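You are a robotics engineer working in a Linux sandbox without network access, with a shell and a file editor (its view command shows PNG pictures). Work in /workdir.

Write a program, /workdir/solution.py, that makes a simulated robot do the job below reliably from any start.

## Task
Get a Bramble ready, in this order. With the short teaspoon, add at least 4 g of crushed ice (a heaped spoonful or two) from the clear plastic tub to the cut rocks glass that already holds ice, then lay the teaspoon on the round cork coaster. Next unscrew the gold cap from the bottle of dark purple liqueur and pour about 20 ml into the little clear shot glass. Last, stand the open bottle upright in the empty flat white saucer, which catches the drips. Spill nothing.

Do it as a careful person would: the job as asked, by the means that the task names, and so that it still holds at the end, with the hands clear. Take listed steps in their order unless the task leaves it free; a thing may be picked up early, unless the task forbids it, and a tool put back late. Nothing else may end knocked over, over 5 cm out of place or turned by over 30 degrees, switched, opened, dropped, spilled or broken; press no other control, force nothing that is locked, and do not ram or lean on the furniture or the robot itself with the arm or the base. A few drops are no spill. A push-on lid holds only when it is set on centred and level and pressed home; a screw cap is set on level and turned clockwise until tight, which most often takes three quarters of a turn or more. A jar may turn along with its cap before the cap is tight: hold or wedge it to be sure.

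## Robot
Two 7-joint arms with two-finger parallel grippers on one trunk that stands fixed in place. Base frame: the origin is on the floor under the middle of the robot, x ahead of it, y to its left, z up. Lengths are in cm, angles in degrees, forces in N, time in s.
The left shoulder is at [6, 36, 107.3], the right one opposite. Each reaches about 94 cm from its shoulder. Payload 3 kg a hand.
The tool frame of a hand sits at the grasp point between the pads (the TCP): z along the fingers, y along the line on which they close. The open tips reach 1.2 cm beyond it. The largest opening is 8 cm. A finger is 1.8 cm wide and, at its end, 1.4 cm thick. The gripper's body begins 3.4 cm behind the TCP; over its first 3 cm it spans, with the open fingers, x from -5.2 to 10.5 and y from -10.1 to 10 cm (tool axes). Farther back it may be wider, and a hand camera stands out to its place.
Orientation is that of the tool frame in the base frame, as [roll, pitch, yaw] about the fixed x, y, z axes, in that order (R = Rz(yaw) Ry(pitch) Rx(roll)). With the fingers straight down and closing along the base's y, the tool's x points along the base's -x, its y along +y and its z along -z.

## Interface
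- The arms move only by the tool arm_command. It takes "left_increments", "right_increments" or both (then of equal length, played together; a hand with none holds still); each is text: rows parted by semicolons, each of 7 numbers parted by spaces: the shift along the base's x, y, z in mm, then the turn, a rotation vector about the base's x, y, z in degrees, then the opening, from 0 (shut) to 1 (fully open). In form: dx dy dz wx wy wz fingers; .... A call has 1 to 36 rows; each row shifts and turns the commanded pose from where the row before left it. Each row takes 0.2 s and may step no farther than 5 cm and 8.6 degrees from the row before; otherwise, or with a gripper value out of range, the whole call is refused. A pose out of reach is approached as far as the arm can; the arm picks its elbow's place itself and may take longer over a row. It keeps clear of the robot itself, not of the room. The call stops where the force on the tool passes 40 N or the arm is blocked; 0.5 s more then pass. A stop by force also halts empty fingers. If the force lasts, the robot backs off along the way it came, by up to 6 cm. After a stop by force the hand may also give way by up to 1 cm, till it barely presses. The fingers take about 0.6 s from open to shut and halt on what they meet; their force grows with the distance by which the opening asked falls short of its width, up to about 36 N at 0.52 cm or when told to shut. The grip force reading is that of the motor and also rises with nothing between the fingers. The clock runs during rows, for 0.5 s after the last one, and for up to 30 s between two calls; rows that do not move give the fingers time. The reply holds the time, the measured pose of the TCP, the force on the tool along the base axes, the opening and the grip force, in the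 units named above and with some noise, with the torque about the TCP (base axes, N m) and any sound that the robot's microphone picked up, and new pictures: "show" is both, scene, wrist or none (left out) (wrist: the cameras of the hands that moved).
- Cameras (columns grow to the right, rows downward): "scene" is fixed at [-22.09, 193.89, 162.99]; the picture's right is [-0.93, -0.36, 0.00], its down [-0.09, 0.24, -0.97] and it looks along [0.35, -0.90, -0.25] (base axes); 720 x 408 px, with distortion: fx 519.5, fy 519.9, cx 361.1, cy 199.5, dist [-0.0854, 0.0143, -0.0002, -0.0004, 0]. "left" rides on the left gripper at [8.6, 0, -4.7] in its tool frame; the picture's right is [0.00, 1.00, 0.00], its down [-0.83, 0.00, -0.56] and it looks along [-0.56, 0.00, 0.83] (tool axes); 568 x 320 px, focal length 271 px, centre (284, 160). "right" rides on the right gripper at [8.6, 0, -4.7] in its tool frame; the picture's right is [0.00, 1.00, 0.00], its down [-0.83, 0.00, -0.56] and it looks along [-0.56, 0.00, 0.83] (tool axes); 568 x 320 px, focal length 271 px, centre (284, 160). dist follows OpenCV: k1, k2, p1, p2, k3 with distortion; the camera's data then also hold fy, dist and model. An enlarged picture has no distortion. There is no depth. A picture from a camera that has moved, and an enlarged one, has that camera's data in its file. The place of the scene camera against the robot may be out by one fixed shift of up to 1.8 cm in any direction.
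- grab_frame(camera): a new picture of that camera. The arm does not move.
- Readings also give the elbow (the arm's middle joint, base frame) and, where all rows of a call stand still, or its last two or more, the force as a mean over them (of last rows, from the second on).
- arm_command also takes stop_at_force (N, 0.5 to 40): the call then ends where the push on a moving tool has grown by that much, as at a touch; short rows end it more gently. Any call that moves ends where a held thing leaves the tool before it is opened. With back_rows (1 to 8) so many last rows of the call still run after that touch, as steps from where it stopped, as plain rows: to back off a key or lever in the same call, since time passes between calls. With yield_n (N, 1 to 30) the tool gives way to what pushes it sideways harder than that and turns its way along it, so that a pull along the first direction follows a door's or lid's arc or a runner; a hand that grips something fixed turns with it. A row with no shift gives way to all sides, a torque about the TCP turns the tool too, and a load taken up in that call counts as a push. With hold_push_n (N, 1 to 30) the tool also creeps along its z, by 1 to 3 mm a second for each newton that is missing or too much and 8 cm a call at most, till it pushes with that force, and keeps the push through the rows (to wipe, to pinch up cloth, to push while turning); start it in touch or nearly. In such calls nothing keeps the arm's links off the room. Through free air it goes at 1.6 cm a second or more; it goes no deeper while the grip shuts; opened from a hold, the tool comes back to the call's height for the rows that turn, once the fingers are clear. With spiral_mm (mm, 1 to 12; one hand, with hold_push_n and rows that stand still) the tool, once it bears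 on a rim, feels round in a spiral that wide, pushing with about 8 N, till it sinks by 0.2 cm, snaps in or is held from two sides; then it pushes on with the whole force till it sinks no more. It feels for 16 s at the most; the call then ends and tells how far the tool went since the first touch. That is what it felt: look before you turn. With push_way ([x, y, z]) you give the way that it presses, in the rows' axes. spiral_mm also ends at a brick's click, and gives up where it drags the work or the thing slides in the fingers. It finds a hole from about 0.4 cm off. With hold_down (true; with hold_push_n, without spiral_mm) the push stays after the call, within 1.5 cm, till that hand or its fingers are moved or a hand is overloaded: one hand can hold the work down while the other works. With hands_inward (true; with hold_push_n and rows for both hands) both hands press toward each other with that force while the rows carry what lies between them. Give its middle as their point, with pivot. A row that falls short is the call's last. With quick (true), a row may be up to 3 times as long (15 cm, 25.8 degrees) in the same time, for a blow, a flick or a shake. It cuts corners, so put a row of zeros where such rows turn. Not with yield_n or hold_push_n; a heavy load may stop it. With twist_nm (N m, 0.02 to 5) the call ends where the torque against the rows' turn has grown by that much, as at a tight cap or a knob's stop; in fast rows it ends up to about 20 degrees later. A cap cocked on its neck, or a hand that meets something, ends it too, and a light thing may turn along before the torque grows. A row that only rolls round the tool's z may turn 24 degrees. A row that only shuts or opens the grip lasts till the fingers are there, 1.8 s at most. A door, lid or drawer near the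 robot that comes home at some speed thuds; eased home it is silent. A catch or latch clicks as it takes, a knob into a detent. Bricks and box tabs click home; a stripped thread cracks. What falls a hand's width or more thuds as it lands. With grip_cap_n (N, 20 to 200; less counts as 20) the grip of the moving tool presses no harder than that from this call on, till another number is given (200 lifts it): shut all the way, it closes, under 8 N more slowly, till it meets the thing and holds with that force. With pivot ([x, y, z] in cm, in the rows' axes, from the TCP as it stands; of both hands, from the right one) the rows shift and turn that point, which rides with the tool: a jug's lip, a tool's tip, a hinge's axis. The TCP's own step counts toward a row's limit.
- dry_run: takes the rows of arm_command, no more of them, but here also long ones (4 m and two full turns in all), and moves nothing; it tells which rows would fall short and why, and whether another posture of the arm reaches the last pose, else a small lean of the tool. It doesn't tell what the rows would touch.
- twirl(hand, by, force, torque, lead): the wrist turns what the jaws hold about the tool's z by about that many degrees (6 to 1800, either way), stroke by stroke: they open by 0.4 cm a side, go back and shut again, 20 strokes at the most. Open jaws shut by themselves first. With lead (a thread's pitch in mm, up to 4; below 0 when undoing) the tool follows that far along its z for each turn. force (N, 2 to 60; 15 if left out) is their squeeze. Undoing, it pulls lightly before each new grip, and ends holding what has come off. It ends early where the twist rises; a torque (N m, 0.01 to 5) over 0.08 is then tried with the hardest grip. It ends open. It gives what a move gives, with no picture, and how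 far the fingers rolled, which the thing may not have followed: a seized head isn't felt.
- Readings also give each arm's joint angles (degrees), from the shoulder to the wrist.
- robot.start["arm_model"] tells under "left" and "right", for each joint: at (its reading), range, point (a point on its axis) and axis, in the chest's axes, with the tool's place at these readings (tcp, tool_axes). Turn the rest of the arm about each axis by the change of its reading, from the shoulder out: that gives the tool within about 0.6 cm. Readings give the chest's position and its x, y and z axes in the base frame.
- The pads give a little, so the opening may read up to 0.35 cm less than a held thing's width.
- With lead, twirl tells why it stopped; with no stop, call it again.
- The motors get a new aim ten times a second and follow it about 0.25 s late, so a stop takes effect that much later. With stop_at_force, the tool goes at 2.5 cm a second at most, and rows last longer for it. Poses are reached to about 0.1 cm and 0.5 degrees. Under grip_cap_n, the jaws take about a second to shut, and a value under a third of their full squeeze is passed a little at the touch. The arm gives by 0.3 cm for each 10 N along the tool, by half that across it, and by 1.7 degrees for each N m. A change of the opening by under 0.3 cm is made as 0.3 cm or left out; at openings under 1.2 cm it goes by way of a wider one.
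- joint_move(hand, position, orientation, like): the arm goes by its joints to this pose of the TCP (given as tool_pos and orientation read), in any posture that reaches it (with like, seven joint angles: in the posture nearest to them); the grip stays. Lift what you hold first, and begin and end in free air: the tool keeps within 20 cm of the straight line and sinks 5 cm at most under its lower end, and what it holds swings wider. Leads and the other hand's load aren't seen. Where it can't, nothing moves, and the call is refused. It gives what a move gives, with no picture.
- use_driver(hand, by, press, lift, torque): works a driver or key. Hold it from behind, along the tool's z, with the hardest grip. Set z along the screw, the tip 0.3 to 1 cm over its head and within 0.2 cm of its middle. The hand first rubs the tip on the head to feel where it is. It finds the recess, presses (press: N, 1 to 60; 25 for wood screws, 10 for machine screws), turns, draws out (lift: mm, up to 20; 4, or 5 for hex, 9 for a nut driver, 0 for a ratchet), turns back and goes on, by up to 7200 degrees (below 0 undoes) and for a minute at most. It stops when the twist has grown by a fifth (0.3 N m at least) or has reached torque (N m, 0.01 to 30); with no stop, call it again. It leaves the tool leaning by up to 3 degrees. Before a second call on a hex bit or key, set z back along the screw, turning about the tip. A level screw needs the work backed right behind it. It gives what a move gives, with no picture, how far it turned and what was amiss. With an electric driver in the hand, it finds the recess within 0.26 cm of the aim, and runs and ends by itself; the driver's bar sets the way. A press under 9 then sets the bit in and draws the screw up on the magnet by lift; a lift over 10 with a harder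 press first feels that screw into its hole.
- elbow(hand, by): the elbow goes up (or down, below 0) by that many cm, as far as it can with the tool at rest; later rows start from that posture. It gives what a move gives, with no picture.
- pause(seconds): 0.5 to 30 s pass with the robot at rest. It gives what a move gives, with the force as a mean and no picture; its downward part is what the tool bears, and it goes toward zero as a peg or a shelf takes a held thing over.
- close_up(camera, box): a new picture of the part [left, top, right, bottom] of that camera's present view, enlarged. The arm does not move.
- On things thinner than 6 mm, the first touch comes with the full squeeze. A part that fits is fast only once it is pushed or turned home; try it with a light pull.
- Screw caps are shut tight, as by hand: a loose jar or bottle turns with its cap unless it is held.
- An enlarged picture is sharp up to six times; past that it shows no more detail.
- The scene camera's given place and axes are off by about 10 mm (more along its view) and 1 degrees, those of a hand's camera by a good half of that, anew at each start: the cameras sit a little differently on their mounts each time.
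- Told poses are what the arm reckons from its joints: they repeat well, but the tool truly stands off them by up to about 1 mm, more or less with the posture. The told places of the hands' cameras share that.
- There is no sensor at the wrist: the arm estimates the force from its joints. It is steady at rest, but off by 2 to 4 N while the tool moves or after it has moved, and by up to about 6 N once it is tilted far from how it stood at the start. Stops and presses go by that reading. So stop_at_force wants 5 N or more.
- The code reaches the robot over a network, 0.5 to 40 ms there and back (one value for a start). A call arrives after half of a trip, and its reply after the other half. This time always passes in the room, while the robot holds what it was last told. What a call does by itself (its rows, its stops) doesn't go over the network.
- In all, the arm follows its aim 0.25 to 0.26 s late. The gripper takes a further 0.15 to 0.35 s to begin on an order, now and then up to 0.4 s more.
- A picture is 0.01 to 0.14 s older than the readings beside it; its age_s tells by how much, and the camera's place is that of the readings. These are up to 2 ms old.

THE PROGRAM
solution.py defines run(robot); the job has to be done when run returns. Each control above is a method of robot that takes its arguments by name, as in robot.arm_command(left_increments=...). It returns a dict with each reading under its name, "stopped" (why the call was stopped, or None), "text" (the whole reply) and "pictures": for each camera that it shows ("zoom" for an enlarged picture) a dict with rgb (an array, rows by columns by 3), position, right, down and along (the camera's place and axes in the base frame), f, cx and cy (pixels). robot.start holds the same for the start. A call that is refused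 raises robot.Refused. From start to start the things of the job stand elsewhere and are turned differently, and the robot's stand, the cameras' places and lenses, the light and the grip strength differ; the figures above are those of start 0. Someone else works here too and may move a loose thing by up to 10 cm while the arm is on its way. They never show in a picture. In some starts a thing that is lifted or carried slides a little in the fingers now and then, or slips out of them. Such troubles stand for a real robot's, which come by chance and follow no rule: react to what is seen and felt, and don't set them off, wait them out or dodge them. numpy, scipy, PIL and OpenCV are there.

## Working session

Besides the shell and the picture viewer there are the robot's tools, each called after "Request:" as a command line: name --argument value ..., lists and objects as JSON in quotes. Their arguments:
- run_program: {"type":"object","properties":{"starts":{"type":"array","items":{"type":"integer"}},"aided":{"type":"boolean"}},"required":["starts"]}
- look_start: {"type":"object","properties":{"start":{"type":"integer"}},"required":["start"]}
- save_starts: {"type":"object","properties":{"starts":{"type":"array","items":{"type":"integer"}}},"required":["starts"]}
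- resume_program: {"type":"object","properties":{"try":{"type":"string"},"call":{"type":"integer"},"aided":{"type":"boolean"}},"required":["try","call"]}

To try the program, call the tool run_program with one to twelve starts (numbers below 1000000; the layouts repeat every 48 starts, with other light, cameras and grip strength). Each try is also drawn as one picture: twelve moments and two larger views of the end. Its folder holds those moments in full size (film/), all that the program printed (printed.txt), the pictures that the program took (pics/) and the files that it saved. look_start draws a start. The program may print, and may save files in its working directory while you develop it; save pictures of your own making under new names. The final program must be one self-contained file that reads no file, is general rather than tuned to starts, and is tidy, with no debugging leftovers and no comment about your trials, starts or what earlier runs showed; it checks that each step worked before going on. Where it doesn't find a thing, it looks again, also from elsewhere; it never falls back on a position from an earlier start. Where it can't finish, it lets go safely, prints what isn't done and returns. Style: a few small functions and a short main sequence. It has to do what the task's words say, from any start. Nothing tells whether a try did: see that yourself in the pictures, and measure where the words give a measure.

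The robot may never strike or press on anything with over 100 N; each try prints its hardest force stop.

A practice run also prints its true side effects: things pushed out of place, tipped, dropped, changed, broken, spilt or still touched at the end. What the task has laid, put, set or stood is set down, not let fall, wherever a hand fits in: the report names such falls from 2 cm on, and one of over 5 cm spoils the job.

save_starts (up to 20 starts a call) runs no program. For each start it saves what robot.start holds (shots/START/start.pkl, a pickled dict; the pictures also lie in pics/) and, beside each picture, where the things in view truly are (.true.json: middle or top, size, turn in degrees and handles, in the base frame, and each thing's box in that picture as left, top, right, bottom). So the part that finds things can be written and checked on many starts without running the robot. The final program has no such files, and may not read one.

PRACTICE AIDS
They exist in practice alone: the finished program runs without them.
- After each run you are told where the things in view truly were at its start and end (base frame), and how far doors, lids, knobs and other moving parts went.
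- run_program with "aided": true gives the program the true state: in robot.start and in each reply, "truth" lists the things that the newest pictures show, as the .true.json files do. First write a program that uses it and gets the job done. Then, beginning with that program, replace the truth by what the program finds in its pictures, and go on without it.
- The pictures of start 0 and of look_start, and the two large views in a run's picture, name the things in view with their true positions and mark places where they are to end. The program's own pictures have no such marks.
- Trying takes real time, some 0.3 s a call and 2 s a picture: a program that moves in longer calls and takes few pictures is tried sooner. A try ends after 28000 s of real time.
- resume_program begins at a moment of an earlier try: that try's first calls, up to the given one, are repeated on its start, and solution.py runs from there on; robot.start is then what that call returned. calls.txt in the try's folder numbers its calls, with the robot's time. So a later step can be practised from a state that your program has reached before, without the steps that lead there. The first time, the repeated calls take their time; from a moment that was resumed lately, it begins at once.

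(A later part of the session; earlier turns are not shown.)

```bash
cd /workdir; cat dev/p2_camera.py dev/p2b_vision.py
```

```text
# ---------------------------------------------------------------- pictures

class Picture:
    """A picture from a hand's camera, and the way from points in the room to its pixels."""

    def __init__(self, arm, data):
        self.arm, self.tool = arm, arm.pose[1]
        self.rgb, self.focal, self.middle = data["rgb"], data["f"], np.array([data["cx"], data["cy"]])
        self.told = np.array(data["position"]), np.array([data["right"], data["down"], data["along"]])

    def camera(self, error=None):
        """The camera's place and axes, corrected for how it truly sits on its mount."""
        error = self.arm.camera_error if error is None else error
        return self.told[0] + self.tool @ error[:3], self.told[1] @ spin(self.tool @ error[3:], 1.0).T

    def pixels(self, points, error=None):
        position, axes = self.camera(error)
        seen = (points - position) @ axes.T
        return self.middle + self.focal * seen[..., :2] / np.maximum(seen[..., 2:], 0.1)

    def rays(self, pixels, error=None):
        rays = np.column_stack([(pixels - self.middle) / self.focal, np.ones(len(pixels))]) @ self.camera(error)[1]
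        return rays / np.linalg.norm(rays, axis=1, keepdims=True)

    def sample(self, points, image=None):
        """The colours at a grid of points; NaN outside the picture."""
        image = self.rgb.astype(np.float32) if image is None else image
        return cv2.remap(image, self.pixels(points).astype(np.float32), None, cv2.INTER_LINEAR, borderValue=(np.nan,) * 3)


def snapshot(arm):
    return Picture(arm, arm.bar.robot.grab_frame(camera=arm.name)["pictures"][arm.name])


def close_up(arm, point, radius):
    """An enlarged picture of a ball about the point, or None if the point is out of view."""
    lens = arm.bar.robot.start["pictures"][arm.name]
    position, axes = arm.pose
    seen = CAMERA_AXES @ (axes.T @ (point - position) - CAMERA_PLACE)
    size, scale = np.array(lens["rgb"].shape[1::-1]), lens["f"] / max(seen[2], 0.1)
    middle, reach = (lens["cx"], lens["cy"]) + scale * seen[:2], scale * radius
    if (middle < 0).any() or (middle > size).any():
        return None
    box = [*np.maximum(middle - reach, 0), *np.minimum(middle + reach, size - 1)]
    return Picture(arm, arm.bar.robot.close_up(camera=arm.name, box=[int(side) for side in box])["pictures"]["zoom"])


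def grid(centre, first, second, half_sizes, step):
    """Points on a plane, in rows along the first direction and columns along the second."""
    a, b = (np.arange(-round(half / step), round(half / step) + 1) * step for half in half_sizes)
    return centre + a[:, None, None] * first + b[None, :, None] * second


def clear_sight(arm, pose, point, name, others=None):
    """Whether neither a thing nor the other arm hides the point from the camera at this pose of the tool."""
    line = np.column_stack([np.linspace(point, pose[0] + pose[1] @ CAMERA_PLACE, 20), np.linspace(3, 0.5, 20)])
    others = arm.other.balls()[0] if others is None else others
    tall = [block for block in arm.bar.blocks([name]) if block[2][3] > 2]
    return gaps(line, tall).min() > 0 and (cdist(line[:, :3], others[:, :3]) - others[:, 3] - line[:, 3:]).min() > 0


def look_at(arm, point, name, distances=(28, 38, 52), downs=(70, 50, 35), avoid=None):
    """Bring the camera to where it has a free view of the point, and not along the heading to avoid."""
    views = [view for view in product(distances, range(0, 360, 30), downs) if clear_sight(arm, view_pose(point, *view), point, name)]
    dislike = [distance / 25 - down / 70 + (avoid is not None and swing(heading, avoid) < 50) for distance, heading, down in views]
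    return views[arm.reach([[view_pose(point, *view)] for view in views], dislike)][1]


# ---------------------------------------------------------------- outlines

def ring(radius, height, count=24, half_angle=180):
    return [radius * toward(angle) + height * UP for angle in np.linspace(-half_angle, half_angle, count + 1)]


def sides(start, end, count):
    """A straight line and its mirror image on the other side of the x axis."""
    return [np.linspace(start, end, count + 1) * (1, side, 1) for side in (-1, 1)]


def outline(edges, blank=(), inside=(), outside=()):
    """A thing's looks as strokes: lines that lie on edges, on none, on its own kind of surface, and beside that.

    The rows are each stroke's x, y and z, its direction, and its weights for edge and for surface.
    """
    return np.float32([(*(a + b) / 2, *(b - a) / 4, *weights)
                       for lines, weights in ((edges, (1, 0)), (blank, (-1, 0)), (inside, (0, 1)), (outside, (0, -1)))
                       for line in map(np.array, lines) for a, b in zip(line, line[1:])]).T


def tub_rim(length, width):
    return sides((-7, width, 8.6), (7, width, 8.6), 7) + [np.linspace((x, -4.4, 8.6), (x, 4.4, 8.6), 6) for x in (-length, length)]


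SPOON_EDGES = [[(4.65 + 2.35 * x, 1.45 * y, 1.1) for x, y, _ in ring(1, 0, 18, 155)], *sides((-6.8, 0.33, 0.2), (2, 0.3, 1.3), 7)]

# The x axis of a round thing points to the camera.
OUTLINES = {
    "counter": outline([np.linspace((x, -75, z), (x, 30, z), 30) for x, z in ((0, 0), (31.3, 0.5))]),
    "tub": outline(tub_rim(8.9, 6.3) + tub_rim(8.2, 5.6), inside=sides((-5, 2, 3), (5, 2, 3), 6), outside=[ring(15, 3, 12)]),
    "rocks glass": outline([ring(4.0, 9.6, 28)], inside=[ring(2.2, 2, 10), ring(2.5, 5, 12)], outside=[ring(5.5, 0, 8, 100)]),
    "teaspoon": outline(SPOON_EDGES, inside=[*sides((3, 0.4, 1), (6.6, 0.6, 1), 5), np.linspace((-6.8, 0, 0.2), (2.5, 0, 1.3), 11)],
                        outside=[*sides((-9, 1.2, 0), (1, 1.9, 1), 6), [(4.65 + 4 * x, 3 * y, 1) for x, y, _ in ring(1, 0, 12, 125)]] * 2),
    "coaster": outline([ring(5.0, 0.6, 28)], inside=[ring(3.8, 0.6, 10)], outside=[ring(6.5, 0.6, 10)]),
    "bottle": outline([*sides((0.6, 2.93, 1), (0.6, 2.93, 13), 9), ring(1.6, 20.2, 8, 80), ring(2.9, 0.3, 6, 70)], inside=[ring(1.5, 20.3, 8, 70)]),
    "cap": outline([ring(1.5, 2, 16), *sides((0, 1.55, 0.2), (0, 1.55, 1.8), 3)], inside=[ring(1.4, 1, 8, 70)]),
    "shot glass": outline([ring(2.35, 6.0), *sides((0, 1.95, 1.3), (0, 2.45, 5.8), 3)]),
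    "saucer": outline([ring(6.7, 1.7, 28)], inside=[ring(5.5, 1.5, 10)], outside=[ring(8.2, 1.5, 10)]),
}
TURNS = {"counter": 20, "tub": 180, "teaspoon": 360}


def tensor(image, blur):
    """The structure tensor: its two parts that tell an edge's direction, and its strength."""
    dy, dx = np.gradient(cv2.GaussianBlur(np.log(image + np.float32(25)), (0, 0), max(0.6, blur / 2)), axis=(0, 1))
    return cv2.GaussianBlur(np.dstack([(dx * dx - dy * dy).sum(2), 2 * (dx * dy).sum(2), (dx * dx + dy * dy).sum(2)]), (0, 0), blur)


def sparkle(rgb, _):
    """How much each pixel's surroundings glitter like crushed ice, from 0 to 1."""
    a, b, strength = cv2.split(cv2.GaussianBlur(tensor(rgb, 1.0), (0, 0), 2.5))
    return np.clip((strength - 1.3 * np.hypot(a, b)) / (strength + 0.012) * 1.6, 0, 1)


def busyness(rgb, blur):
    strength = cv2.GaussianBlur(tensor(rgb, 0.8)[..., 2], (0, 0), blur)
    return strength / (strength + 0.008)


def yellowness(rgb, _):
    red, green, blue = cv2.split(np.log(cv2.GaussianBlur(rgb, (0, 0), 1) + np.float32(25)))
    yellow = np.minimum(red, green + 0.2) - blue
    return np.clip((yellow - np.median(yellow)) / 0.25, 0, 1)


def whiteness(rgb, _):
    darkest = cv2.GaussianBlur(rgb, (0, 0), 1).min(2).astype(np.float32)
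    return np.clip(darkest / 100 - 1.1, 0, 1)


SURFACES = {"teaspoon": busyness, "coaster": yellowness, "bottle": yellowness, "cap": yellowness, "saucer": whiteness}


def features(picture, name, blur):
    """Per pixel: the doubled angle of the edge there, about 1 long where it is clear, and the thing's surface."""
    edges = tensor(picture.rgb, blur)
    return np.dstack([edges[..., :2] / (edges[..., 2:] + np.float32(0.003 / blur)), SURFACES.get(name, sparkle)(picture.rgb, blur)])


def agreement(picture, layers, strokes, positions, axes):
    """For each pose of the strokes: the sum of how well they fit the picture, and the weight of those in view."""
    eye, camera = picture.camera()
    lens = np.array([[picture.focal, 0, picture.middle[0]], [0, picture.focal, picture.middle[1]], [0, 0, 1]]) @ camera
    turned = np.float32(lens @ axes).reshape(-1, 3)
    x, y, depth = (turned @ strokes[:3] + np.float32((positions - eye) @ lens.T).reshape(-1, 1)).reshape(len(axes), 3, -1).swapaxes(0, 1)
    dx, dy, dz = (turned @ strokes[3:6]).reshape(len(axes), 3, -1).swapaxes(0, 1)
    x, y = x / np.maximum(depth, 0.1), y / np.maximum(depth, 0.1)
    dx, dy = dx - x * dz, dy - y * dz
    a, b, surface = cv2.split(cv2.remap(layers, x, y, cv2.INTER_LINEAR))
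    shown = (x > 0) & (y > 0) & (x < layers.shape[1]) & (y < layers.shape[0])
    return ((a * (dy * dy - dx * dx) - 2 * b * dx * dy) / (dx * dx + dy * dy + 1e-9) @ strokes[6] + surface @ strokes[7],
            shown @ np.maximum(strokes[6:], 0).sum(0))


def match(pictures, name, pose_at, spans, steps):
    """The parameters within the spans at which a thing's outline fits the pictures best, and how well (0 to 1).

    The first step is in cm. Each round searches a finer grid about the best of the round before.
    """
    best, spans, steps, strokes = np.zeros((1, len(spans))), np.array(spans, float), np.array(steps, float), OUTLINES[name]
    for keep in (30, 2, 1):
        offsets = np.stack(np.meshgrid(*[np.arange(-n, n + 1) for n in np.round(spans / steps)]), -1).reshape(-1, 1, len(steps))
        tried = (best + offsets * steps).reshape(-1, len(steps))
        total = np.zeros((2, len(tried)))
        for picture in pictures:
            eye = picture.camera()[0]
            positions, axes = pose_at(tried, eye)
            blur = 0.5 * steps[0] * picture.focal / np.linalg.norm(positions - eye, axis=1).mean()
            layers = features(picture, name, max(0.8, blur))
            for first in range(0, len(tried), 2000):
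                total[:, first:first + 2000] += agreement(picture, layers, strokes, positions[first:first + 2000], axes[first:first + 2000])
        score = total[0] / np.maximum(total[1], 0.8 * np.maximum(strokes[6:], 0).sum() * min(len(pictures), 3))
        best, spans, steps = tried[np.argsort(-score)[:keep]], 0.67 * steps * (spans > 0), steps / 3
    return best[0], score.max()


def locate(pictures, name, around, spans, turn=180, step=0.6, height=0.0):
    """The place of a thing within the spans along and across the yaw of a place, and how well it fits."""
    def pose_at(params, eye):
        positions = over(around, height) + params[:, :2] @ spin(UP, around[2]).T[:2]
        return positions, spin(UP, around[2] + params[:, 2] if name in TURNS else bearing((eye - positions).T))

    lever = np.abs(OUTLINES[name][:2, OUTLINES[name][6] > 0]).max()
    best, score = match(pictures, name, pose_at, (*spans, min(turn, TURNS.get(name, 0) / 2)), (step, step, 75 * step / lever))
    return (*pose_at(best[None], over(around))[0][0, :2], around[2] + best[2]), score


def calibrate(bar, pictures, landmarks):
    """Work out how the cameras sit on their mounts, so that all pictures agree on the landmarks' places."""
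    sightings = []
    for (index, (name, place, height)), picture in product(enumerate(landmarks), pictures):
        found, score = locate([picture], name, place, (2, 2), turn=0, step=0.5, height=height)
        level = height + OUTLINES[name][2, 0]
        if score > 0.5:
            sightings.append((picture, index, level, picture.pixels(over(found, level))))

    def misses(values):
        errors, spots = dict(zip(bar.arms, values[:12].reshape(2, 6))), values[12:].reshape(-1, 2)
        return np.concatenate([picture.pixels(over(spots[index], level), errors[picture.arm]) - pixel
                               for picture, index, level, pixel in sightings] + [values[:12]])

    first = np.concatenate([np.zeros(12)] + [place[:2] for _, place, _ in landmarks])
    for arm, error in zip(bar.arms, least_squares(misses, first, loss="soft_l1", f_scale=0.6).x[:12].reshape(2, 6)):
        arm.camera_error = error
    calibrate.info = [(s[0].arm.name[0], landmarks[s[1]][0][:3]) for s in sightings]
```

```bash
cd /workdir; cat dev/p3_job.py
```

```text
# ---------------------------------------------------------------- picking and placing

def approach(arm, name, paths_for, dislike=0.0, skip=(), looks=1, gently=False):
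    """Follow the best path to a thing through its first poses and look from each, as it may be moved.

    Returns the path's index and the path, fitted to where the thing is now.
    """
    confirmed = False
    for _ in range(5):
        expected = arm.bar.places[name]
        index = (arm.glide if gently else arm.reach)(paths_for(expected), dislike, skip)
        path = paths_for(expected)[index]
        for stage in range(looks):
            if stage:
                arm.follow([path[stage]], pace=2.0)
            seen, place = glance(arm, name), arm.bar.places[name]
            if not (seen or confirmed) or apart(place, expected) > 1.2 or swing(place[2], expected[2]) > 6:
                break
            path = paths_for(place)[index]
        else:
            return index, path
        if stage:
            arm.follow(path[stage - 1::-1], pace=2.0)
        confirmed = not seen and apart(find(arm.bar, name), expected) < 1.2
    raise Setback(f"the {name} does not stay in one place")


def close_on(arm, name, widths):
    arm.grip(0.0)
    if not widths[0] < arm.read("width") < widths[1]:
        arm.grip(min(1.0, widths[1] / 8 + 0.2))
        raise Setback(f"the fingers missed the {name}")


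def set_down(arm, pose, opening):
    """Lower the load to this pose of the tool, feel for the touch, and let go."""
    arm.follow([raised(pose, 1.0)], pace=2.0)
    for force in (5, 8, 12):
        rows = int((arm.pose[0][2] - pose[0][2] + 0.7) / 0.12) + 1
        if not arm.play([(0, 0, -1.2, 0, 0, 0)] * rows, stop_at_force=force) or arm.pose[0][2] < pose[0][2] + 0.35:
            break
    else:
        raise Setback(f"something is in the way of the {arm.held}")
    position, axes = arm.load_pose
    arm.bar.places[arm.held] = (position[0], position[1], bearing(axes[:, 0]))
    arm.held = None
    arm.grip(opening)


def put_aside(arm, places, dislike, opening):
    """Put the load down at the easiest of these places."""
    poses = [arm.carrying(over(place), spin(UP, place[2])) for place in places]
    set_down(arm, poses[arm.reach([[raised(pose, 12), pose] for pose in poses], dislike)], opening)
    arm.rise()


# ---------------------------------------------------------------- the ice

BOWL = np.array([4.65, 0.0, 1.2])

# Holds on the teaspoon: how far from its middle toward the bowl, the hand's turn and lean, and a cost.
WORKING_HOLDS = [(along, 0, lean, abs(along + 2.3) / 3 + abs(lean - 36) / 40) for along in (-2.3, -1.5, -3.2) for lean in (36, 25)]
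SHIFTING_HOLDS = [(along, turn, lean, cost + abs(lean - 15) / 100) for along, cost in ((1.0, 3), (-2.3, 3), (-5, 3.3), (4.65, 3.6))
                  for turn in (0, 180) for lean in (-10, 0, 15, 30, 40)]

# A stroke through the ice: the bowl's advance, its height over the ice and its pitch.
STROKE = [(-3.5, 2.5, 40), (-1.5, -0.2, 40), (0, -1.0, 33), (0.6, -0.4, 25), (0.6, 2.0, 20)]


def spoon_grasp(place, hold):
    along, turn, lean, _ = hold
    return over(place, 1.4 + abs(lean) / 130) + along * toward(place[2]), tool_axes(place[2] + turn, lean)


def bowl_at(arm, point, heading, pitch):
    return arm.carrying(point, spin(UP, heading) @ spin((0, 1, 0), pitch), BOWL)


def roomy_places(bar, near):
    """Places for the teaspoon at which its handle can be taken for scooping, the nearest first."""
    places = []
    for spot, yaw in product(bar.free_spots(near, 30, 2.5), near[2] + np.arange(0, 360, 20)):
        place, ends = (*spot[:2], yaw), [spot + side * 7 * toward(yaw) for side in (-1, 1)]
        spoon = np.array([(*point, 1.5) for point in np.linspace(*ends, 7)])
        hand = placed(HAND_BALLS, *spoon_grasp(place, WORKING_HOLDS[0]))
        if (min(bar.along_and_depth(end)[1] for end in ends) > 2.5 and gaps(spoon, bar.blocks()).min() > 1.5
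                and gaps(hand, bar.blocks()).min() > 2.2):
            places.append(place)
    return places


def take_spoon(arm):
    """Take the teaspoon by its handle; where the hand has no room for that, first lay it elsewhere."""
    holds = WORKING_HOLDS + SHIFTING_HOLDS

    def grasps(place):
        return [[raised(pose, 13), raised(pose, 5), pose] for pose in (spoon_grasp(place, hold) for hold in holds)]

    for _ in range(3):
        arm.grip(0.6)
        index, (*_, grasp) = approach(arm, "teaspoon", grasps, [hold[3] for hold in holds], skip=["teaspoon"], looks=2)
        place, by_bowl = arm.bar.places["teaspoon"], holds[index][0] > 3
        arm.grip(0.6 if by_bowl else 0.35)
        arm.follow([grasp], pace=0.5, stop_at_force=10)
        close_on(arm, "teaspoon", (2.2, 3.2) if by_bowl else (0.15, 1.3))
        arm.note_load("teaspoon", over(place), spin(UP, place[2]))
        arm.follow([raised(grasp, 13)], pace=2.0)
        check_spoon(arm)
        if index < len(WORKING_HOLDS):
            return
        places = roomy_places(arm.bar, place)
        put_aside(arm, places, [apart(p, place) / 30 + swing(p[2], place[2]) / 400 for p in places], 0.6 if by_bowl else 0.35)
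    raise Setback("there is no room to take the teaspoon's handle")


def scoop(arm, sites):
    """Fill the spoon at the best of the sites: points on the ice, in the tub's own axes."""
    options = list(product(sites, (0, 180), (0, -20, 20)))

    def strokes(tub):
        paths = []
        for site, way, slant in options:
            point, heading = over(tub) + spin(UP, tub[2]) @ site, tub[2] + way + slant
            lifted = over(point + 0.6 * toward(heading), 13)
            paths.append([bowl_at(arm, over(point - 3.5 * toward(heading), 18), heading, 10),
                          bowl_at(arm, over(point - 3.5 * toward(heading), 13), heading, 40)]
                         + [bowl_at(arm, point + s * toward(heading) + z * UP, heading, pitch) for s, z, pitch in STROKE]
                         + [bowl_at(arm, lifted - 2 * UP, heading, 20), bowl_at(arm, lifted, heading, 0)])
        return paths

    index, path = approach(arm, "tub", strokes, [-site[2] / 2 + abs(slant) / 100 for site, _, slant in options], looks=2)
    arm.follow(path[2:3], pace=2.0)
    arm.follow(path[3:-2], pace=0.5, stop_at_force=15)
    arm.follow(path[-2:], pace=1.0)
    return options[index][0]


def tip_into_glass(arm):
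    turns = list(product(range(-240, 241, 30), range(-60, 61, 20)))

    def tips(glass):
        position, axes = arm.load_pose
        halfway, heading = over((position + axes @ BOWL + over(glass)) / 2, 13.5), bearing(axes[:, 0])
        return [[bowl_at(arm, halfway, heading + before / 2, 0)]
                + [bowl_at(arm, over(glass, height), heading + before + during * pitch / 78, pitch)
                   for height, pitch in ((13.5, 0), (12.7, 40), (12.7, 78))] for before, during in turns]

    _, path = approach(arm, "rocks glass", tips, np.abs(turns).sum(1) / 900, gently=True)
    load = spoon_load(arm)
    arm.follow(path[1:], pace=1.5)
    arm.act("pause", seconds=0.7)
    arm.follow(path[2:0:-1])
    return load - spoon_load(arm)


def add_ice(bar):
    arm = bar.arm_for("teaspoon", bar.places["tub"])
    if not arm.held:
        arm.other.park()
        bar.ice_sites = ice_sites(arm)
        take_spoon(arm)
    for _ in range(5):
        taken = scoop(arm, bar.ice_sites)
        bar.ice_sites = [site - UP * (apart(site, taken) < 2.5) for site in bar.ice_sites]
        bar.ice_added += tip_into_glass(arm)
        if bar.ice_added >= 7:
            return
        check_spoon(arm)
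    raise Setback("the spoon brings up too little ice")


def lay_spoon(bar):
    arm = bar.arm_for("teaspoon", bar.places["tub"])
    if not arm.held:
        take_spoon(arm)
    check_spoon(arm)

    def landings(coaster):
        poses = [arm.carrying(over(coaster, 0.5) - 0.6 * toward(h), spin(UP, h)) for h in range(0, 360, 20)]
        return [[raised(pose, 13), raised(pose, 4), pose] for pose in poses]

    _, (above, _, landing) = approach(arm, "coaster", landings, skip=["coaster"], looks=2)
    set_down(arm, landing, 0.35)
    arm.follow([above])
    if apart(find(bar, "teaspoon", arm), find(bar, "coaster", arm)) > 2.5:
        raise Setback("the teaspoon is not on the coaster")
    arm.park()


# ---------------------------------------------------------------- the liqueur

LIP = np.array([0.0, 0.0, 22.3])
CARRY_HEIGHT = 11.5


def bottle_arm(bar):
    """The arm that holds the bottle; it takes the bottle first if it has to."""
    arm = bar.arm_for("bottle", np.add(bar.places.get("bottle", 0), bar.places["saucer"]) / 2)
    if not arm.held:
        take_bottle(arm)
    return arm


def upright(arm, point, heading):
    return arm.carrying(point, spin(UP, heading))


def take_bottle(arm):
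    """Take the bottle round its body, from the side."""
    options = list(product(range(0, 360, 15), (9.3, 10.5)))

    def grasps(place):
        poses = [(over(place, height) - 0.3 * toward(h), tool_axes(h, 88)) for h, height in options]
        return [[(p - back * toward(h) + up * UP, axes) for back, up in ((9, 9), (7, 4), (5, 0), (2.5, 0), (0, 0))]
                for (p, axes), (h, _) in zip(poses, options)]

    arm.other.park()
    arm.grip(1.0)
    index, path = approach(arm, "bottle", grasps, [(height - 9.3) / 4 for _, height in options], skip=["bottle"], looks=4)
    arm.follow(path[-1:], pace=0.5, stop_at_force=12)
    close_on(arm, "bottle", (5.4, 6.3))
    place = arm.bar.places["bottle"]
    arm.note_load("bottle", over(place), spin(UP, options[index][0]))
    check_bottle(arm)


def carry_bottle(arm, spots, dislike, skip=()):
    """Carry the bottle upright to above the easiest of these spots; returns the tool's pose down there."""
    position, axes = arm.load_pose
    heading, paths, costs = bearing(axes[:, 0]), [], []
    for (spot, cost), height, turn, early in product(zip(spots, dislike), (3.5, 7.5, CARRY_HEIGHT), range(-160, 161, 20), (0, 0.6)):
        paths.append([upright(arm, over(position, height), heading + early * turn),
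                      upright(arm, over(spot, height), heading + turn), upright(arm, over(spot, 0.5), heading + turn)])
        costs.append(cost + height / 30 + abs(turn) / 400 + early / 3)
    return raised(paths[arm.glide(paths, costs, skip)][2], -0.5)


def uncap(bar):
    if bar.uncapped:
        return
    holder = bottle_arm(bar)
    helper = holder.other
    here = holder.load_pose[0]
    spots = [spot for spot in bar.free_spots(here, 60, 5) if apart(spot, helper.shoulder) < 64]
    spots = sorted(spots, key=lambda spot: apart(spot, here))[:30:3]
    spots.append(over((holder.shoulder + helper.shoulder) / 2 + (45, 0, 0)))
    station = carry_bottle(holder, spots, [*np.linspace(0, 0.6, len(spots) - 1), 3])
    holder.follow([raised(station, 0.4)], pace=1.5)
    check_bottle(holder)

    def twists(top):
        return [[(top + 9 * UP, tool_axes(h, 0)), (top - 0.5 * UP, tool_axes(h, 0))] for h in range(0, 360, 30)]

    helper.grip(0.7)
    top = holder.load_pose[0] + 22.6 * UP
    others = holder.balls()[0, :-len(LOAD_BALLS["bottle"])]
    index = helper.reach(twists(top), others=others)
    top = find_cap(helper)
    helper.follow(twists(top)[index][:1])
    helper.follow(twists(top)[index][1:], pace=0.5, stop_at_force=10)
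    for _ in range(3):
        outcome = helper.act("twirl", hand=helper.name, by=-720, force=30, torque=1.5, lead=-3)
        if 2.5 < helper.read("width") < 3.25:
            break
    else:
        raise Setback(f"the cap does not come off: {outcome}")
    helper.opening = 0.0
    helper.note_load("cap", helper.pose[0] - 1.5 * UP, spin(UP, bearing(helper.pose[1][:, 0])))
    helper.follow([raised(helper.pose, 4)], pace=0.6, stop_at_force=12)
    bar.uncapped = True


def put_cap_away(bar):
    arm = next((arm for arm in bar.arms if arm.held == "cap"), None)
    if arm:
        spots = [s for s in bar.free_spots(arm.pose[0], 45, 4) if apart(s, bar.places["shot glass"]) > 12]
        places = [(*spot[:2], bearing(arm.shoulder - spot) + turn) for spot in spots for turn in (0, 60, -60)]
        put_aside(arm, places, [(apart(place, arm.shoulder) + apart(place, arm.pose[0])) / 40 for place in places], 0.6)
        arm.park()


def pouring_pose(arm, glass, way, tilt, lift=0.0):
    """The tool's pose for a way to pour: the neck's heading, the hand's turn from it, and spare height."""
    heading, turn, spare = way
    sine, cosine = np.sin(np.radians(tilt)), np.cos(np.radians(tilt))
    lip = over(glass, max(8.4, 2.4 + 22.3 * cosine + 3 * sine) + spare + lift) - toward(heading) * (1 + max(0, 60 - tilt) / 5)
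    return arm.carrying(lip, spin(toward(heading + 90), tilt) @ spin(UP, heading + turn), LIP)


def plan_pour(holder, glass):
    """A way to pour for which the other hand's camera can see the glass: the way, its path and that view."""
    watcher, centre = holder.other, over(glass, 3.5)
    position, axes = holder.load_pose
    ways = list(product(range(0, 360, 15), range(-45, 46, 15), (0, 1.5)))
    paths = [[upright(holder, over(position, CARRY_HEIGHT), bearing(axes[:, 0]))]
             + [pouring_pose(holder, glass, way, tilt, lift) for tilt, lift in ((0, 9), (30, 5), (60, 1), (75, 0), (95, 0))]
             for way in ways]
    across = bearing(watcher.shoulder - holder.shoulder)
    dislike = np.array([abs(turn) / 100 + lift / 4 + swing(heading, across) / 250 for heading, turn, lift in ways])
    for plan in holder.straight_way(paths, dislike):
        heading, others = ways[plan[0]][0], holder.balls(plan[1][-3:]).reshape(-1, 4)
        views = [view for view in product((22, 30, 42), range(0, 360, 15), (15, 25, 35))
                 if swing(view[1], heading) > 50 and clear_sight(watcher, view_pose(centre, *view), centre, "shot glass", others[:6])]
        awkward = [abs(swing(way, heading) - 100) / 100 + distance / 60 + down / 60 for distance, way, down in views]
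        look = watcher.plan([[view_pose(centre, *view)] for view in views], awkward, others=others)
        if look:
            return ways[plan[0]], paths[plan[0]], view_pose(centre, *views[look[0]])
    raise Setback("there is no room to pour")


def pour(bar):
    holder = bottle_arm(bar)
    watcher = holder.other
    glass = find(bar, "shot glass")
    watcher.park()
    way, path, view = plan_pour(holder, glass)
    holder.follow(path[:4] + [pouring_pose(holder, glass, way, 70)], pace=2.0)
    watcher.reach([[view]])
    check_bottle(holder)
    trickle(holder, watcher, glass, way)
    holder.follow([pouring_pose(holder, glass, way, 70)], pace=2.0)
    watcher.park()
    holder.follow(path[3:0:-1], pace=2.0)


def stand_bottle(bar):
    holder = bottle_arm(bar)
    for _ in range(4):
        saucer = bar.places["saucer"]
        landing = carry_bottle(holder, [saucer], [0], skip=["saucer"])
        moved = over(find(bar, "saucer")) - over(saucer)
        if np.linalg.norm(moved) < 1.5:
            break
        holder.other.park()
    check_bottle(holder)
    holder.follow([(holder.pose[0] + moved, landing[1])], pace=2.0)
    set_down(holder, (landing[0] + moved + 0.6 * UP, landing[1]), 1.0)
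    position, axes = holder.pose
    holder.follow([(position - 6 * toward(bearing(axes[:, 2])), axes)], pace=1.5)
    holder.follow([raised((position - 8 * toward(bearing(axes[:, 2])), axes), 8)])
    if apart(find(bar, "bottle", holder), find(bar, "saucer", holder.other)) > 2.5:
        raise Setback("the bottle is not in the saucer")
    for arm in bar.arms:
        arm.park()


# ---------------------------------------------------------------- the job

def recover(bar):
    """After a setback: clear the empty hands away, and look for whatever has slipped out of them."""
    lost = []
    for arm in bar.arms:
        if arm.held and arm.read("width") < 0.15:
            position, axes = arm.load_pose
            bar.places[arm.held] = (position[0], position[1], bearing(axes[:, 0]))
            lost.append(arm.held)
            arm.held = None
        if not arm.held:
            arm.rise()
    for name in lost:
        find(bar, name)


def persist(bar, step):
    """Try a step a few times; returns whether it was done."""
    for attempt in range(4):
        try:
            if attempt:
                recover(bar)
            step(bar)
            return True
        except Setback as setback:
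            print(f"Setback: {setback}.")
    return False


STEPS = [survey, add_ice, lay_spoon, uncap, put_cap_away, pour, stand_bottle]
```

```bash
cd /workdir; cat dev/stub_vision.py dev/stub.py dev/trace.py dev/devrun.py; cat dev/data.py; cat mockall.sh
```

```text
def survey(bar):
    t=true_place('tub'); h=(t[2]%180)-90
    bar.places={'tub':t}; bar.edge=(*(over(t)-24*toward(h))[:2],h); bar.fence(-40,82)
    bar.clutter.append(('unknown',(*bar.spot(0,20)[:2],h),(20,200,0,23)))
    for arm,views in zip(bar.arms,(((28,-35),(10,0),(-8,35)),((28,35),(48,0),(68,-35)))):
        for along,turn in views:
            TAG[0]='survey'
            options=list(product((0,-15,15),(42,54,68),(62,50,40)))
            try:
                arm.reach([[view_pose(bar.spot(along,14),d,h+turn+e,down)] for e,d,down in options],[abs(e)/30+d/25-down/30 for e,d,down in options]); snapshot(arm)
            except Setback as e: print('no view',along,e)
        arm.park()
    bar.clutter.pop()
    bar.places={n:true_place(n) for n in TRUTH if n!='cap'}; print(bar.places)
def glance(arm,name):
    TAG[0]='glance '+name; snapshot(arm)
    if name not in SEEN: print('  not seen',name); return False
    arm.bar.places[name]=true_place(name); return True
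def find(bar,name,arm=None):
    if arm and glance(arm,name): return bar.places[name]
    point,heading=over(bar.places[name],SHAPES[name][3]/2),None
    free=sorted((a for a in bar.arms if not a.held),key=lambda a:apart(a.shoulder,point))
    for arm,distances in zip(free*3,[(28,38,52),(45,60),(35,50)]):
        with suppress(Setback):
            heading=look_at(arm,point,name,distances,avoid=heading)
            if glance(arm,name): return bar.places[name]
    raise Setback(f"the {name} is not to be found")
def ice_sites(arm):
    bar=arm.bar; tub=bar.places['tub']; TAG[0]='relief'
    look_at(arm,over(tub,4),'tub',distances=(26,32),downs=(80,70))
    A=close_up(arm,over(tub,5),11); p,R=arm.pose
    arm.follow([(p+5*R[:,1],R)]); B=close_up(arm,over(tub,5),11)
    tub=bar.places['tub']=true_place('tub')
    zs=np.arange(1,8,.2); S=[]
    for z in zs:
        a,b=[np.nan_to_num(P.sample(grid(over(tub,z),toward(tub[2]),toward(tub[2]+90),(8,5.5),.1)).mean(2)) for P in(A,B)]
        a,b=[x-cv2.GaussianBlur(x,(0,0),4) for x in(a,b)]
        m=lambda x:cv2.GaussianBlur(x,(0,0),7)
        S.append(m(a*b)/np.sqrt(m(a*a)*m(b*b)+1))
    H=zs[np.array(S).argmax(0)]
    print('relief',H[10:-9:10,55])
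    H=H-(np.percentile(H[10:-10,15:-15],8)-1.4)
    return [np.array([x,y,np.median(H[80+10*x-10:80+10*x+11,55+10*y-8:55+10*y+9])]) for x in(-4,-3,-2,0,2,3,4) for y in(-2,0,2)]
def drift(arm):
    if arm.held in SEEN:
        t=TRUTH[arm.held]; p,A=arm.load_pose; e=A.T@(np.array(t['centre'])-p-A@[0,0,SHAPES[arm.held][3]/2])
        print('  in hand',arm.held,'off',e,'tilt %.0f (thought %.0f)'%(t['tilt'],np.degrees(np.arccos(min(1,A[2,2])))),'yaw %.0f (%.0f)'%(t['yaw'],bearing(A[:,0])),'w',arm.read('width'),'t',arm.bar.reading['time'])
        return e
def check_spoon(arm):
    TAG[0]='check spoon'; snapshot(arm); e=drift(arm)
    if e is not None and np.linalg.norm(e)>.4: p,A=arm.load_pose; arm.note_load('teaspoon',p+A@e,A)
def check_bottle(arm):
    TAG[0]='check bottle'; snapshot(arm); drift(arm)
_L=[0]
def spoon_load(arm):
    TAG[0]='load'; _L[0]^=1
    if not _L[0]: snapshot(arm); drift(arm)
    return 4*_L[0]
def find_cap(arm):
    TAG[0]='cap'; snapshot(arm); drift(arm.other)
    return np.array(TRUTH['cap']['centre'])+UP
def trickle(holder,watcher,glass,way):
    TAG[0]='lip'; snapshot(watcher); drift(holder)
    if apart(true_place('shot glass'),glass)>1: raise Setback('glass moved')
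    TAG[0]='level'
    holder.follow([pouring_pose(holder,glass,way,80)],pace=1); tilt=80; last=0
    ref=close_up(watcher,over(glass,5),6.5); h=bearing(ref.camera()[0]-over(glass))
    z=np.arange(1,5.5,.04); W=np.array([[over(glass,zz)+(1.8+.108*zz)*toward(h+t) for t in range(-66,67,2)] for zz in z])
    before=ref.sample(W).mean(2)
    def ml():
        r=np.log((close_up(watcher,over(glass,5),6.5).sample(W).mean(2)+5)/(before+5))
        d=np.clip(r[6:]-r[:-6],-.3,.3).mean(1); k=d.argmax(); dep=max(0,z[k+3]-1.55); wet=(r<-.35).mean()
        return wet,d[k],(np.pi*dep*(1.6+.065*dep)**2 if d[k]>.08 and wet>.02 else 0)
    def step(a,b):
        p,q=[pouring_pose(holder,glass,way,t) for t in(a,b)]
        if holder.play([np.r_[10*(q[0]-p[0]),Rotation.from_matrix(q[1]@p[1].T).as_rotvec(degrees=True)]]): raise Setback('stopped')
    log=[]
    for k in range(70):
        wet,d,v=ml()
        if wet>.003: log.append('%.1f:%.2f/%.2f/%.1f'%(tilt,wet,d,v))
        if v+(v-last)*.7>19: break
        d=.5 if wet<.003 else .2 if v-last<1.5 else 0
        step(tilt,tilt+d); tilt+=d; last=v
    step(tilt,tilt-5); holder.act('pause',seconds=1); print('pour',*log,'final',ml()); drift(holder)


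import json as _json, pickle as _pickle
NAMES={'teaspoon':'teaspoon','ice tub':'tub','cut rocks glass':'rocks glass','spare coaster':'coaster','blackberry liqueur bottle':'bottle','shot glass':'shot glass','lemon slice dish':'saucer','lid':'cap'}
TRUTH={}; SEEN=set(); TAG=['']; SHOTS=[]
class Spy:
    def __init__(s,robot):
        s.robot=robot; s.start=robot.start; s.Refused=robot.Refused; s.note(robot.start); s.last=robot.start
    def note(s,r):
        SEEN.clear()
        for t in r.get('truth',[]):
            n=NAMES.get(t['name'])
            if n:
                old=TRUTH.get(n); SEEN.add(n)
                held=[a for a in BAR[0].arms if a.held==n] if BAR else []
                if old and not held and apart(old['centre'],t['centre'])>.6 and n!='cap': print('  ** MOVED',n,old['centre'],'->',t['centre'],t['yaw'],t['tilt'],'t',s.last.get('time'),'hands',s.last['left_tool_pos'],s.last['right_tool_pos'],'last picture',SHOTS and (SHOTS[-1]['time'],SHOTS[-1]['pose'][0]))
                TRUTH[n]=t
    def __getattr__(s,name):
        def call(**k):
            r=getattr(s.robot,name)(**k)
            if 'time' in r: s.last=r
            s.note(r)
            if r.get('stopped') and 'as much as was asked' not in r['stopped']: print('  stop:',name,r['stopped'][:200],'t',r['time'])
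            for key in r:
                if 'sound' in key or 'heard' in key: print('  SOUND',r[key])
            if name in('grab_frame','close_up'):
                pic=list(r['pictures'].values())[0]; a=[a for a in BAR[0].arms if a.name==k['camera']][0]
                who=[f.name for f in _tb.extract_stack()][-6:-2]
                SHOTS.append(dict(pic={**pic,'rgb':cv2.imencode('.png',pic['rgb'])[1]},kind=name,hand=a.name,pose=a.pose,width=float(a.read('width')),held=a.held,hold=a.hold,other=(a.other.pose,a.other.held,a.other.hold),tag=TAG[0],who=who,truth=dict(TRUTH),seen=set(SEEN),places=dict(BAR[0].places),edge=BAR[0].edge,time=s.last['time'],error=a.camera_error.copy()))
            return r
        return call
BAR=[]; DRIFT={}
def true_place(n):
    t=TRUTH[n]; return (t['centre'][0],t['centre'][1],t['yaw'] if n in('tub','teaspoon') else 0)
def dump():
    _pickle.dump(SHOTS,open('shots.pkl','wb'))


import time as _time, traceback as _tb
VERBOSE=[True]
np.set_printoptions(precision=1,suppress=True,linewidth=200)
_plan=Arm.plan; _strain=Arm.strain; _LOG=[]
def _ease(self,q,blocks,others):
    balls = self.balls(q); body = balls[:, :6 + len(HAND_BALLS)]
    room = gaps(balls, blocks).min(1); floor=(body[..., 2] - body[..., 3]).min(1) - COUNTER
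    d=np.linalg.norm(balls[:,:,None,:3]-others[:,:3],axis=-1)-balls[...,3:]-others[:,3]
    play = np.minimum(q - self.linkage.low, self.linkage.high - q).min(1)
    j = self.linkage.forward(q)[3]
    return np.stack([room,floor,d.min((1,2)),play,10*np.sqrt(np.abs(np.linalg.eigvalsh(j @ j.transpose(0, 2, 1))[:, 0]))],1)
def _strain2(self,q,blocks,others):
    r=_strain(self,q,blocks,others); _LOG.append((q,blocks,others,r)); return r
def _plan2(self,paths,*a,**k):
    _LOG.clear(); t=_time.process_time(); r=_plan(self,paths,*a,**k)
    who=[f.name for f in _tb.extract_stack() if f.name not in('reach','glide','straight_way','approach','_plan2')][-1]
    if VERBOSE[0] and (who!='rise' or r is None):
        if r is None:
            print('  plan FAILED',who,self.name,len(paths),self.read('joint angles'))
            for q,b,o,x in _LOG[-4:]:
                e=_ease(self,q,b,o); print('     n',len(q),'finite',np.isfinite(x).sum(),'bad',(e<[.3,.3,.96,3.6,.36]).sum(0),'e.g.',q[0],e[0])
        else:
            e=_ease(self,r[1],*_LOG[-1][1:3])
            print('  plan',who,self.name,'%d/%d'%(r[0],len(paths)),'end',paths[r[0]][-1][0],'q',r[1][-1].round(),'ease',e.min(0),'cpu %.1f'%(_time.process_time()-t))
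    return r
Arm.plan=_plan2; Arm.strain=_strain2

_can=Arm.can_follow
def _can2(self,path):
    r=_can(self,path)
    if not r and VERBOSE[0]: print('  DRY RUN says no:',self.bar.robot.dry_run(**self.increments(self.legs(path)))['text'][:300])
    return r
Arm.can_follow=_can2


def run(robot):
    robot=Spy(robot); bar=Bar(robot); BAR.append(bar); VERBOSE[0]=False
    try:
        for step in STEPS:
            print('==',step.__name__,bar.reading['time'],'real %.0f'%(_time.time()-T0))
            if not persist(bar,step): print('GAVE UP'); break
        print('== end',bar.reading['time'],'real %.0f'%(_time.time()-T0))
    except Exception as e:
        print('FAILED',repr(e),[f'{f.name}:{f.lineno}' for f in _tb.extract_tb(e.__traceback__)])
    dump()
T0=_time.time()
import pickle,cv2,numpy as np,glob,sys,types
def lib(*parts):
    g={}
    exec(compile(''.join(open(f'/workdir/dev/{p}.py').read() for p in parts),'lib','exec'),g); return g
class FakeArm:
    def __init__(s,name): s.name=name; s.camera_error=np.zeros(6); s.held=None; s.hold=None
    def read(s,what): return s.width
def shots(run,G):
    S=pickle.load(open(f'{run}/shots.pkl','rb')); arms={n:FakeArm(n) for n in('left','right')}
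    for s in S:
        a=arms[s['hand']]; a.pose=s['pose']; a.width=s['width']; a.held=s['held']; a.hold=s['hold']
        s['P']=G['Picture'](a,{**s['pic'],'rgb':cv2.imdecode(s['pic']['rgb'],1)})
    return S,arms
export OMP_NUM_THREADS=1 OPENBLAS_NUM_THREADS=1
python3 dev/mock.py $@ $(seq 0 15) > /tmp/ma.txt & python3 dev/mock.py $@ $(seq 16 31) > /tmp/mb.txt; wait; cat /tmp/ma.txt /tmp/mb.txt > /tmp/mall.txt; grep -E "^[0-9]+ (ok|FAIL)" /tmp/mall.txt
```

```bash
cd /workdir; cat dev/mock.py; ls runs; ls; cat t14.py t15.py t6.py t8.py t10.py
```

```text
"""kinematic mock: python3 dev/mock.py starts..."""
import sys,time,traceback; sys.path.insert(0,'/workdir/dev')
import numpy as np
from scipy.spatial.transform import Rotation
from io_ import things,start
NAMES={'teaspoon':'teaspoon','ice tub':'tub','cut rocks glass':'rocks glass','spare coaster':'coaster','blackberry liqueur bottle':'bottle','shot glass':'shot glass','lemon slice dish':'saucer'}
def build(s):
    G={}
    exec(open('/workdir/dev/p1_motion.py').read(),G)
    exec(open('/workdir/dev/p2_camera.py').read(),G)
    T=things(s)
    exec(open('/workdir/dev/trace.py').read(),G); G['VERBOSE'][0]=V
    def survey(bar):
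        G['BAR']=bar
        bar.places={v:(*T[k]['centre'][:2],T[k]['yaw'] if v in('tub','teaspoon') else 0) for k,v in NAMES.items()}
        t=bar.places['tub']; h=(t[2]%180)-90
        bar.edge=(*(G['over'](t)-24*G['toward'](h))[:2],h); bar.fence(-40,82 if s!=21 else 78)
    G['survey']=survey
    G['find']=lambda bar,name,arm=None: bar.places[name]
    G['glance']=lambda arm,name: True
    G['check_bottle']=lambda arm:None
    G['ice_sites']=lambda arm:[np.array([x,y,z]) for x,y,z in[(-4,0,5.2),(-4,-2,5.0),(-4,2,4.6),(-2.5,0,4.4)]]
    G['check_spoon']=lambda arm:None
    L=[0]
    def sl(arm): L[0]^=1; return 4*L[0]
    G['spoon_load']=sl
    G['find_cap']=lambda arm: arm.other.load_pose[0]+22.6*G['UP']
    G['trickle']=lambda holder,watcher,glass,way: (print('   way',way,holder.read('joint angles').round(),watcher.read('joint angles').round()) if V else 0, holder.follow([G['pouring_pose'](holder,glass,way,90)]))
    exec(compile(open('/workdir/dev/p3_job.py').read(),'/workdir/dev/p3_job.py','exec'),G)
    def run(robot):
        bar=G['Bar'](robot)
        for st in G['STEPS']: st(bar)
    G['run']=run
    return G
class Robot:
    class Refused(Exception): pass
    def __init__(s,k,G):
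        s.start=start(k); s.G=G; s.r={a:b for a,b in s.start.items() if a!='pictures'}; s.r['stopped']=None
        s.L={h:G['Linkage'](s.start,h) for h in('left','right')}
    def set(s,h,q):
        p,R,_,_=s.L[h].forward(q[None]); s.r=dict(s.r)
        s.r[h+'_joint angles']=q; s.r[h+'_tool_pos']=p[0]; s.r[h+'_orientation']=Rotation.from_matrix(R[0]).as_euler('xyz',degrees=True)
    def arm_command(s,left_increments=None,right_increments=None,**kw):
        h='left' if left_increments else 'right'
        rows=np.array([[float(v) for v in r.split()] for r in (left_increments or right_increments).split(';')])
        p=np.array(s.r[h+'_tool_pos']); R=Rotation.from_euler('xyz',s.r[h+'_orientation'],degrees=True).as_matrix(); q=np.array(s.r[h+'_joint angles'])[None]
        for r in rows:
            assert np.linalg.norm(r[:3])<=50 and np.linalg.norm(r[3:6])<=8.6
            p=p+r[:3]/10; R=Rotation.from_rotvec(r[3:6],degrees=True).as_matrix()@R
            q,ok=s.L[h].solve(q,p[None],R[None],3,7)
        s.set(h,q[0]); o=rows[-1][6]; w=s.r[h+'_width']
        if o>0: s.r[h+'_width']=8*o
        elif w>7.9: s.r[h+'_width']=5.8
        elif abs(w-4.8)<.01: s.r[h+'_width']=2.7
        elif abs(w-2.8)<.01: s.r[h+'_width']=.6
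        s.r['time']+=.5+.2*len(rows); return s.r
    def dry_run(s,left_increments=None,right_increments=None):
        h='left' if left_increments else 'right'
        rows=np.array([[float(v) for v in r.split()] for r in (left_increments or right_increments).split(';')])
        p=np.array(s.r[h+'_tool_pos']); R=Rotation.from_euler('xyz',s.r[h+'_orientation'],degrees=True).as_matrix(); q=np.array(s.r[h+'_joint angles'])[None]
        for k,r in enumerate(rows):
            n=int(max(np.linalg.norm(r[:3])/25,np.linalg.norm(r[3:6])/6))+1
            for _ in range(n):
                p=p+r[:3]/10/n; R=Rotation.from_rotvec(r[3:6]/n,degrees=True).as_matrix()@R
                q,ok=s.L[h].solve(q,p[None],R[None],3,7)
                if not ok[0]: return {h+' hand would fall short':'row %d'%k,'text':'row %d'%k}
        return {}
    def joint_move(s,hand,position,orientation,like):
        s.set(hand,np.array(like)); s.r['time']+=2.5; return s.r
    def pause(s,seconds): return s.r
    def twirl(s,hand,**kw): s.r=dict(s.r); s.r[hand+'_width']=2.98; s.r['time']+=33; return s.r
V='-v' in sys.argv
if __name__=='__main__':
    import io,contextlib
    for k in [int(a) for a in sys.argv[1:] if a!='-v']:
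        G=build(k); r=Robot(k,G); t=time.time(); buf=io.StringIO()
        try:
            with contextlib.redirect_stdout(sys.stdout if V else buf): G['run'](r)
            print(k,'ok',round(r.r['time']),'cpu %.0f'%(time.time()-t),flush=True)
        except Exception as e:
            tb=traceback.extract_tb(e.__traceback__)
            print(k,'FAIL',repr(e),[f'{f.name}:{f.lineno}' for f in tb[2:]],flush=True)
003_start0
004_start0
005_start0
006_start0
007_start0
008_start0
009_start0
010_start0
011_start0
012_start0
013_start0
013_start1
014_start0
015_start0
016_start1
016_start12
016_start13
016_start21
016_start26
016_start3
016_start4
016_start8
017_start4
build_aided.sh
dev
last.sh
lay.py
lay2.py
mockall.sh
mont.py
pics
runs
shots
solution.py
start0
t1.py
t10.py
t11.py
t12.py
t13.py
t14.py
t15.py
t16.py
t17.py
t2.py
t3.py
t4.py
t5.py
t6.py
t7.py
t8.py
t9.py
v
from t10 import *
from io_ import start
import types
def startpics(st,arms):
    r=start(st); P=[]
    for h,a in arms.items():
        a.pose=(np.array(r[h+'_tool_pos']),Rotation.from_euler('xyz',r[h+'_orientation'],degrees=True).as_matrix()); P.append(Picture(a,r['pictures'][h]))
    return P
if __name__=='__main__':
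  ERR=pickle.load(open('v/err.pkl','rb')); CAL={}
  for st in (1,3,4,8,12,13,21,26):
    S,arms=shots(f'runs/016_start{st}',G); V=[s for s in S if s['tag']=='survey']; P=[s['P'] for s in V]+startpics(st,arms); e=V[0]['edge']; out=[]; t=time.time()
    c=over(e)+25*toward(e[2]-90)+17*toward(e[2]); mid=(*c[:2],e[2])
    pl={n:locate(P,n,mid,(17,60),step=.9)[0] for n in('coaster','saucer','bottle','shot glass')}; pl['tub']=locate(P,'tub',tp(V[0],'tub'),(3,3),10,.9)[0]
    calibrate(types.SimpleNamespace(arms=list(arms.values())),P,[(n,q,0) if n!='bottle' else ('cap',q,20.6) for n,q in pl.items()])
    print(st,*[f"{h} n{sum(i[0]==h[0] for i in calibrate.info)} {a.camera_error} vs {ERR[st,h]}" for h,a in arms.items()])
    for h in arms: CAL[st,h]=arms[h].camera_error
    for n in [n for n in SHAPES if n!='cap']:
        q,sc=locate(P,n,mid,(17,60),step=.8) if n!='tub' else locate(P,n,pl[n],(2,2),10); d=np.subtract(q,tp(V[-1],n))
        out.append('%s %.2f%s %.2f'%(n[:4],np.hypot(*d[:2]),'/%.0f'%swing(d[2],0) if n in TURNS else '',sc))
    print('   ',*out,'%.1fs'%(time.time()-t),sep=' | ')
  pickle.dump(CAL,open('v/cal.pkl','wb'))
from t14 import *
CAL=pickle.load(open('v/cal.pkl','rb')); rows={}
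for st in (1,3,4,8,12,13,21,26):
    S,arms=shots(f'runs/016_start{st}',G)
    for h in arms: arms[h].camera_error=CAL[st,h]
    for s in S:
        if s['tag'].startswith('glance'):
            n=s['tag'][7:]; pl=tp(s,n); h=max(0,s['truth'][n]['foot_top_z'][0]-90); h=.6 if n=='teaspoon' and s['truth'][n]['centre'][2]>91 else .5 if n=='bottle' and h>.2 else 0
            t=time.time(); q,sc=locate([s['P']],n,pl,(12,12),180 if n=='teaspoon' else 30,.6,h); d=np.subtract(q,pl); t=time.time()-t
            rows.setdefault(n,[]).append('%d:%.1f%s(%.2f)'%(st,np.hypot(*d[:2]),'/%.0f'%swing(d[2],0) if n in TURNS else '',sc))
for n in rows: print(n,*rows[n])
import sys; sys.path.insert(0,'dev')
from data import *; from mont import mont
G=lib('p1_motion','p2_camera'); globals().update(G)
S,arms=shots('runs/013_start0',G); L=[s for s in S if s['tag']=='level']
g=(61.2,-12.6); ref=L[0]['P']; h=bearing(ref.camera()[0]-over(g))
z=np.arange(0,6,.04); th=np.arange(-70,71,2)
W=np.array([[over(g,zz)+(1.8+.108*zz)*toward(h+t) for t in th] for zz in z])
before=ref.sample(W).mean(2); ims=[]
for s in L[-12:]:
    now=s['P'].sample(W); r=np.log((now.mean(2)+5)/(before+5))
    d=np.clip(r[6:]-r[:-6],-.3,.3).mean(1); k=d.argmax(); lv=z[k+3]; dep=lv-1.35
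    print('level %.2f step %.2f ml %.1f'%(lv,d[k],np.pi*dep*(1.6+.065*dep)**2),'below %.2f'%r[max(k-6,0):k].mean())
    ims+= [np.vstack([np.clip(now[::-1,:,::-1]*2,0,255),np.dstack([np.clip(200+r[::-1]*160,0,255)]*3)]).astype(np.uint8)]
mont(ims,12,'v/a.png',1.8)
import sys; sys.path.insert(0,'dev')
from data import *; from mont import mont
G=lib('p1_motion','p2_camera'); globals().update(G)
ims=[]
for run in sys.argv[1:]:
    S,arms=shots(f'runs/{run}',G); L=[s for s in S if s['tag']=='level']
    for s in [L[0]]+L[-5:]:
        im=np.ascontiguousarray(s['P'].rgb[::-1,::-1,::-1][:,150:420]); cv2.putText(im,'%s %.1f'%(run,s['time']),(4,312),0,.5,(0,255,0),1); ims.append(im)
mont(ims,6,'v/a.png')
# per-view local fits around the truth -> camera errors from the true places
import sys,time; sys.path.insert(0,'dev')
from data import *; from mont import mont
G=lib('p1_motion','p2_camera','p2b_vision'); globals().update(G); np.set_printoptions(precision=2,suppress=True,linewidth=200)
def tp(s,n):
    t=s['truth'][n]; return (t['centre'][0],t['centre'][1],t['yaw'] if n in TURNS else 0)
def draw(im,P,n,pl,col,h=0,k=1):
    eye=P.camera()[0]; A=spin(UP,pl[2] if n in TURNS else bearing(eye-over(pl)))
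    for x,y in P.pixels(over(pl,h)+OUTLINES[n][:3].T@A.T):
        if np.isfinite(x) and abs(x)<2e3 and abs(y)<2e3: cv2.circle(im,(int((x+.5)*k),int((y+.5)*k)),1,col,-1)
if __name__=='__main__':
  ERR={}
  for st in (1,3,4,8,12,13,21,26):
    S,arms=shots(f'runs/016_start{st}',G)
    for h in arms:
        obs=[]
        for s in S:
            if s['hand']!=h or s['tag']=='level': continue
            for n in ('tub','coaster','saucer','shot glass'):
                if n in s['seen'] and n in s['truth']:
                    P=s['P']; pl=tp(s,n); z=OUTLINES[n][2,0]; px=P.pixels(over(pl,z))
                    if not(20<px[0]<548 and 20<px[1]<250) or np.linalg.norm(over(pl)-P.camera()[0])>65: continue
                    q,sc=locate([P],n,pl,(2,2),0,.5)
                    if sc>.5: obs.append((P,over(pl,z),P.pixels(over(q,z)),n))
        f=lambda e:np.concatenate([P.pixels(X,e)-px for P,X,px,n in obs])
        e=least_squares(f,np.zeros(6),loss='soft_l1',f_scale=.5).x; r=f(e).reshape(-1,2); ERR[st,h]=e
        print(st,h,len(obs),e,'before %.2f after %.2f'%(np.median(abs(f(0*e))),np.median(abs(r))),{n:np.round([x for x,o in zip(r,obs) if o[3]==n] or [[0,0]],3).mean(0).round(1).tolist() for n in('tub','coaster','saucer','shot glass')})
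  pickle.dump(ERR,open('v/err.pkl','wb'))
```

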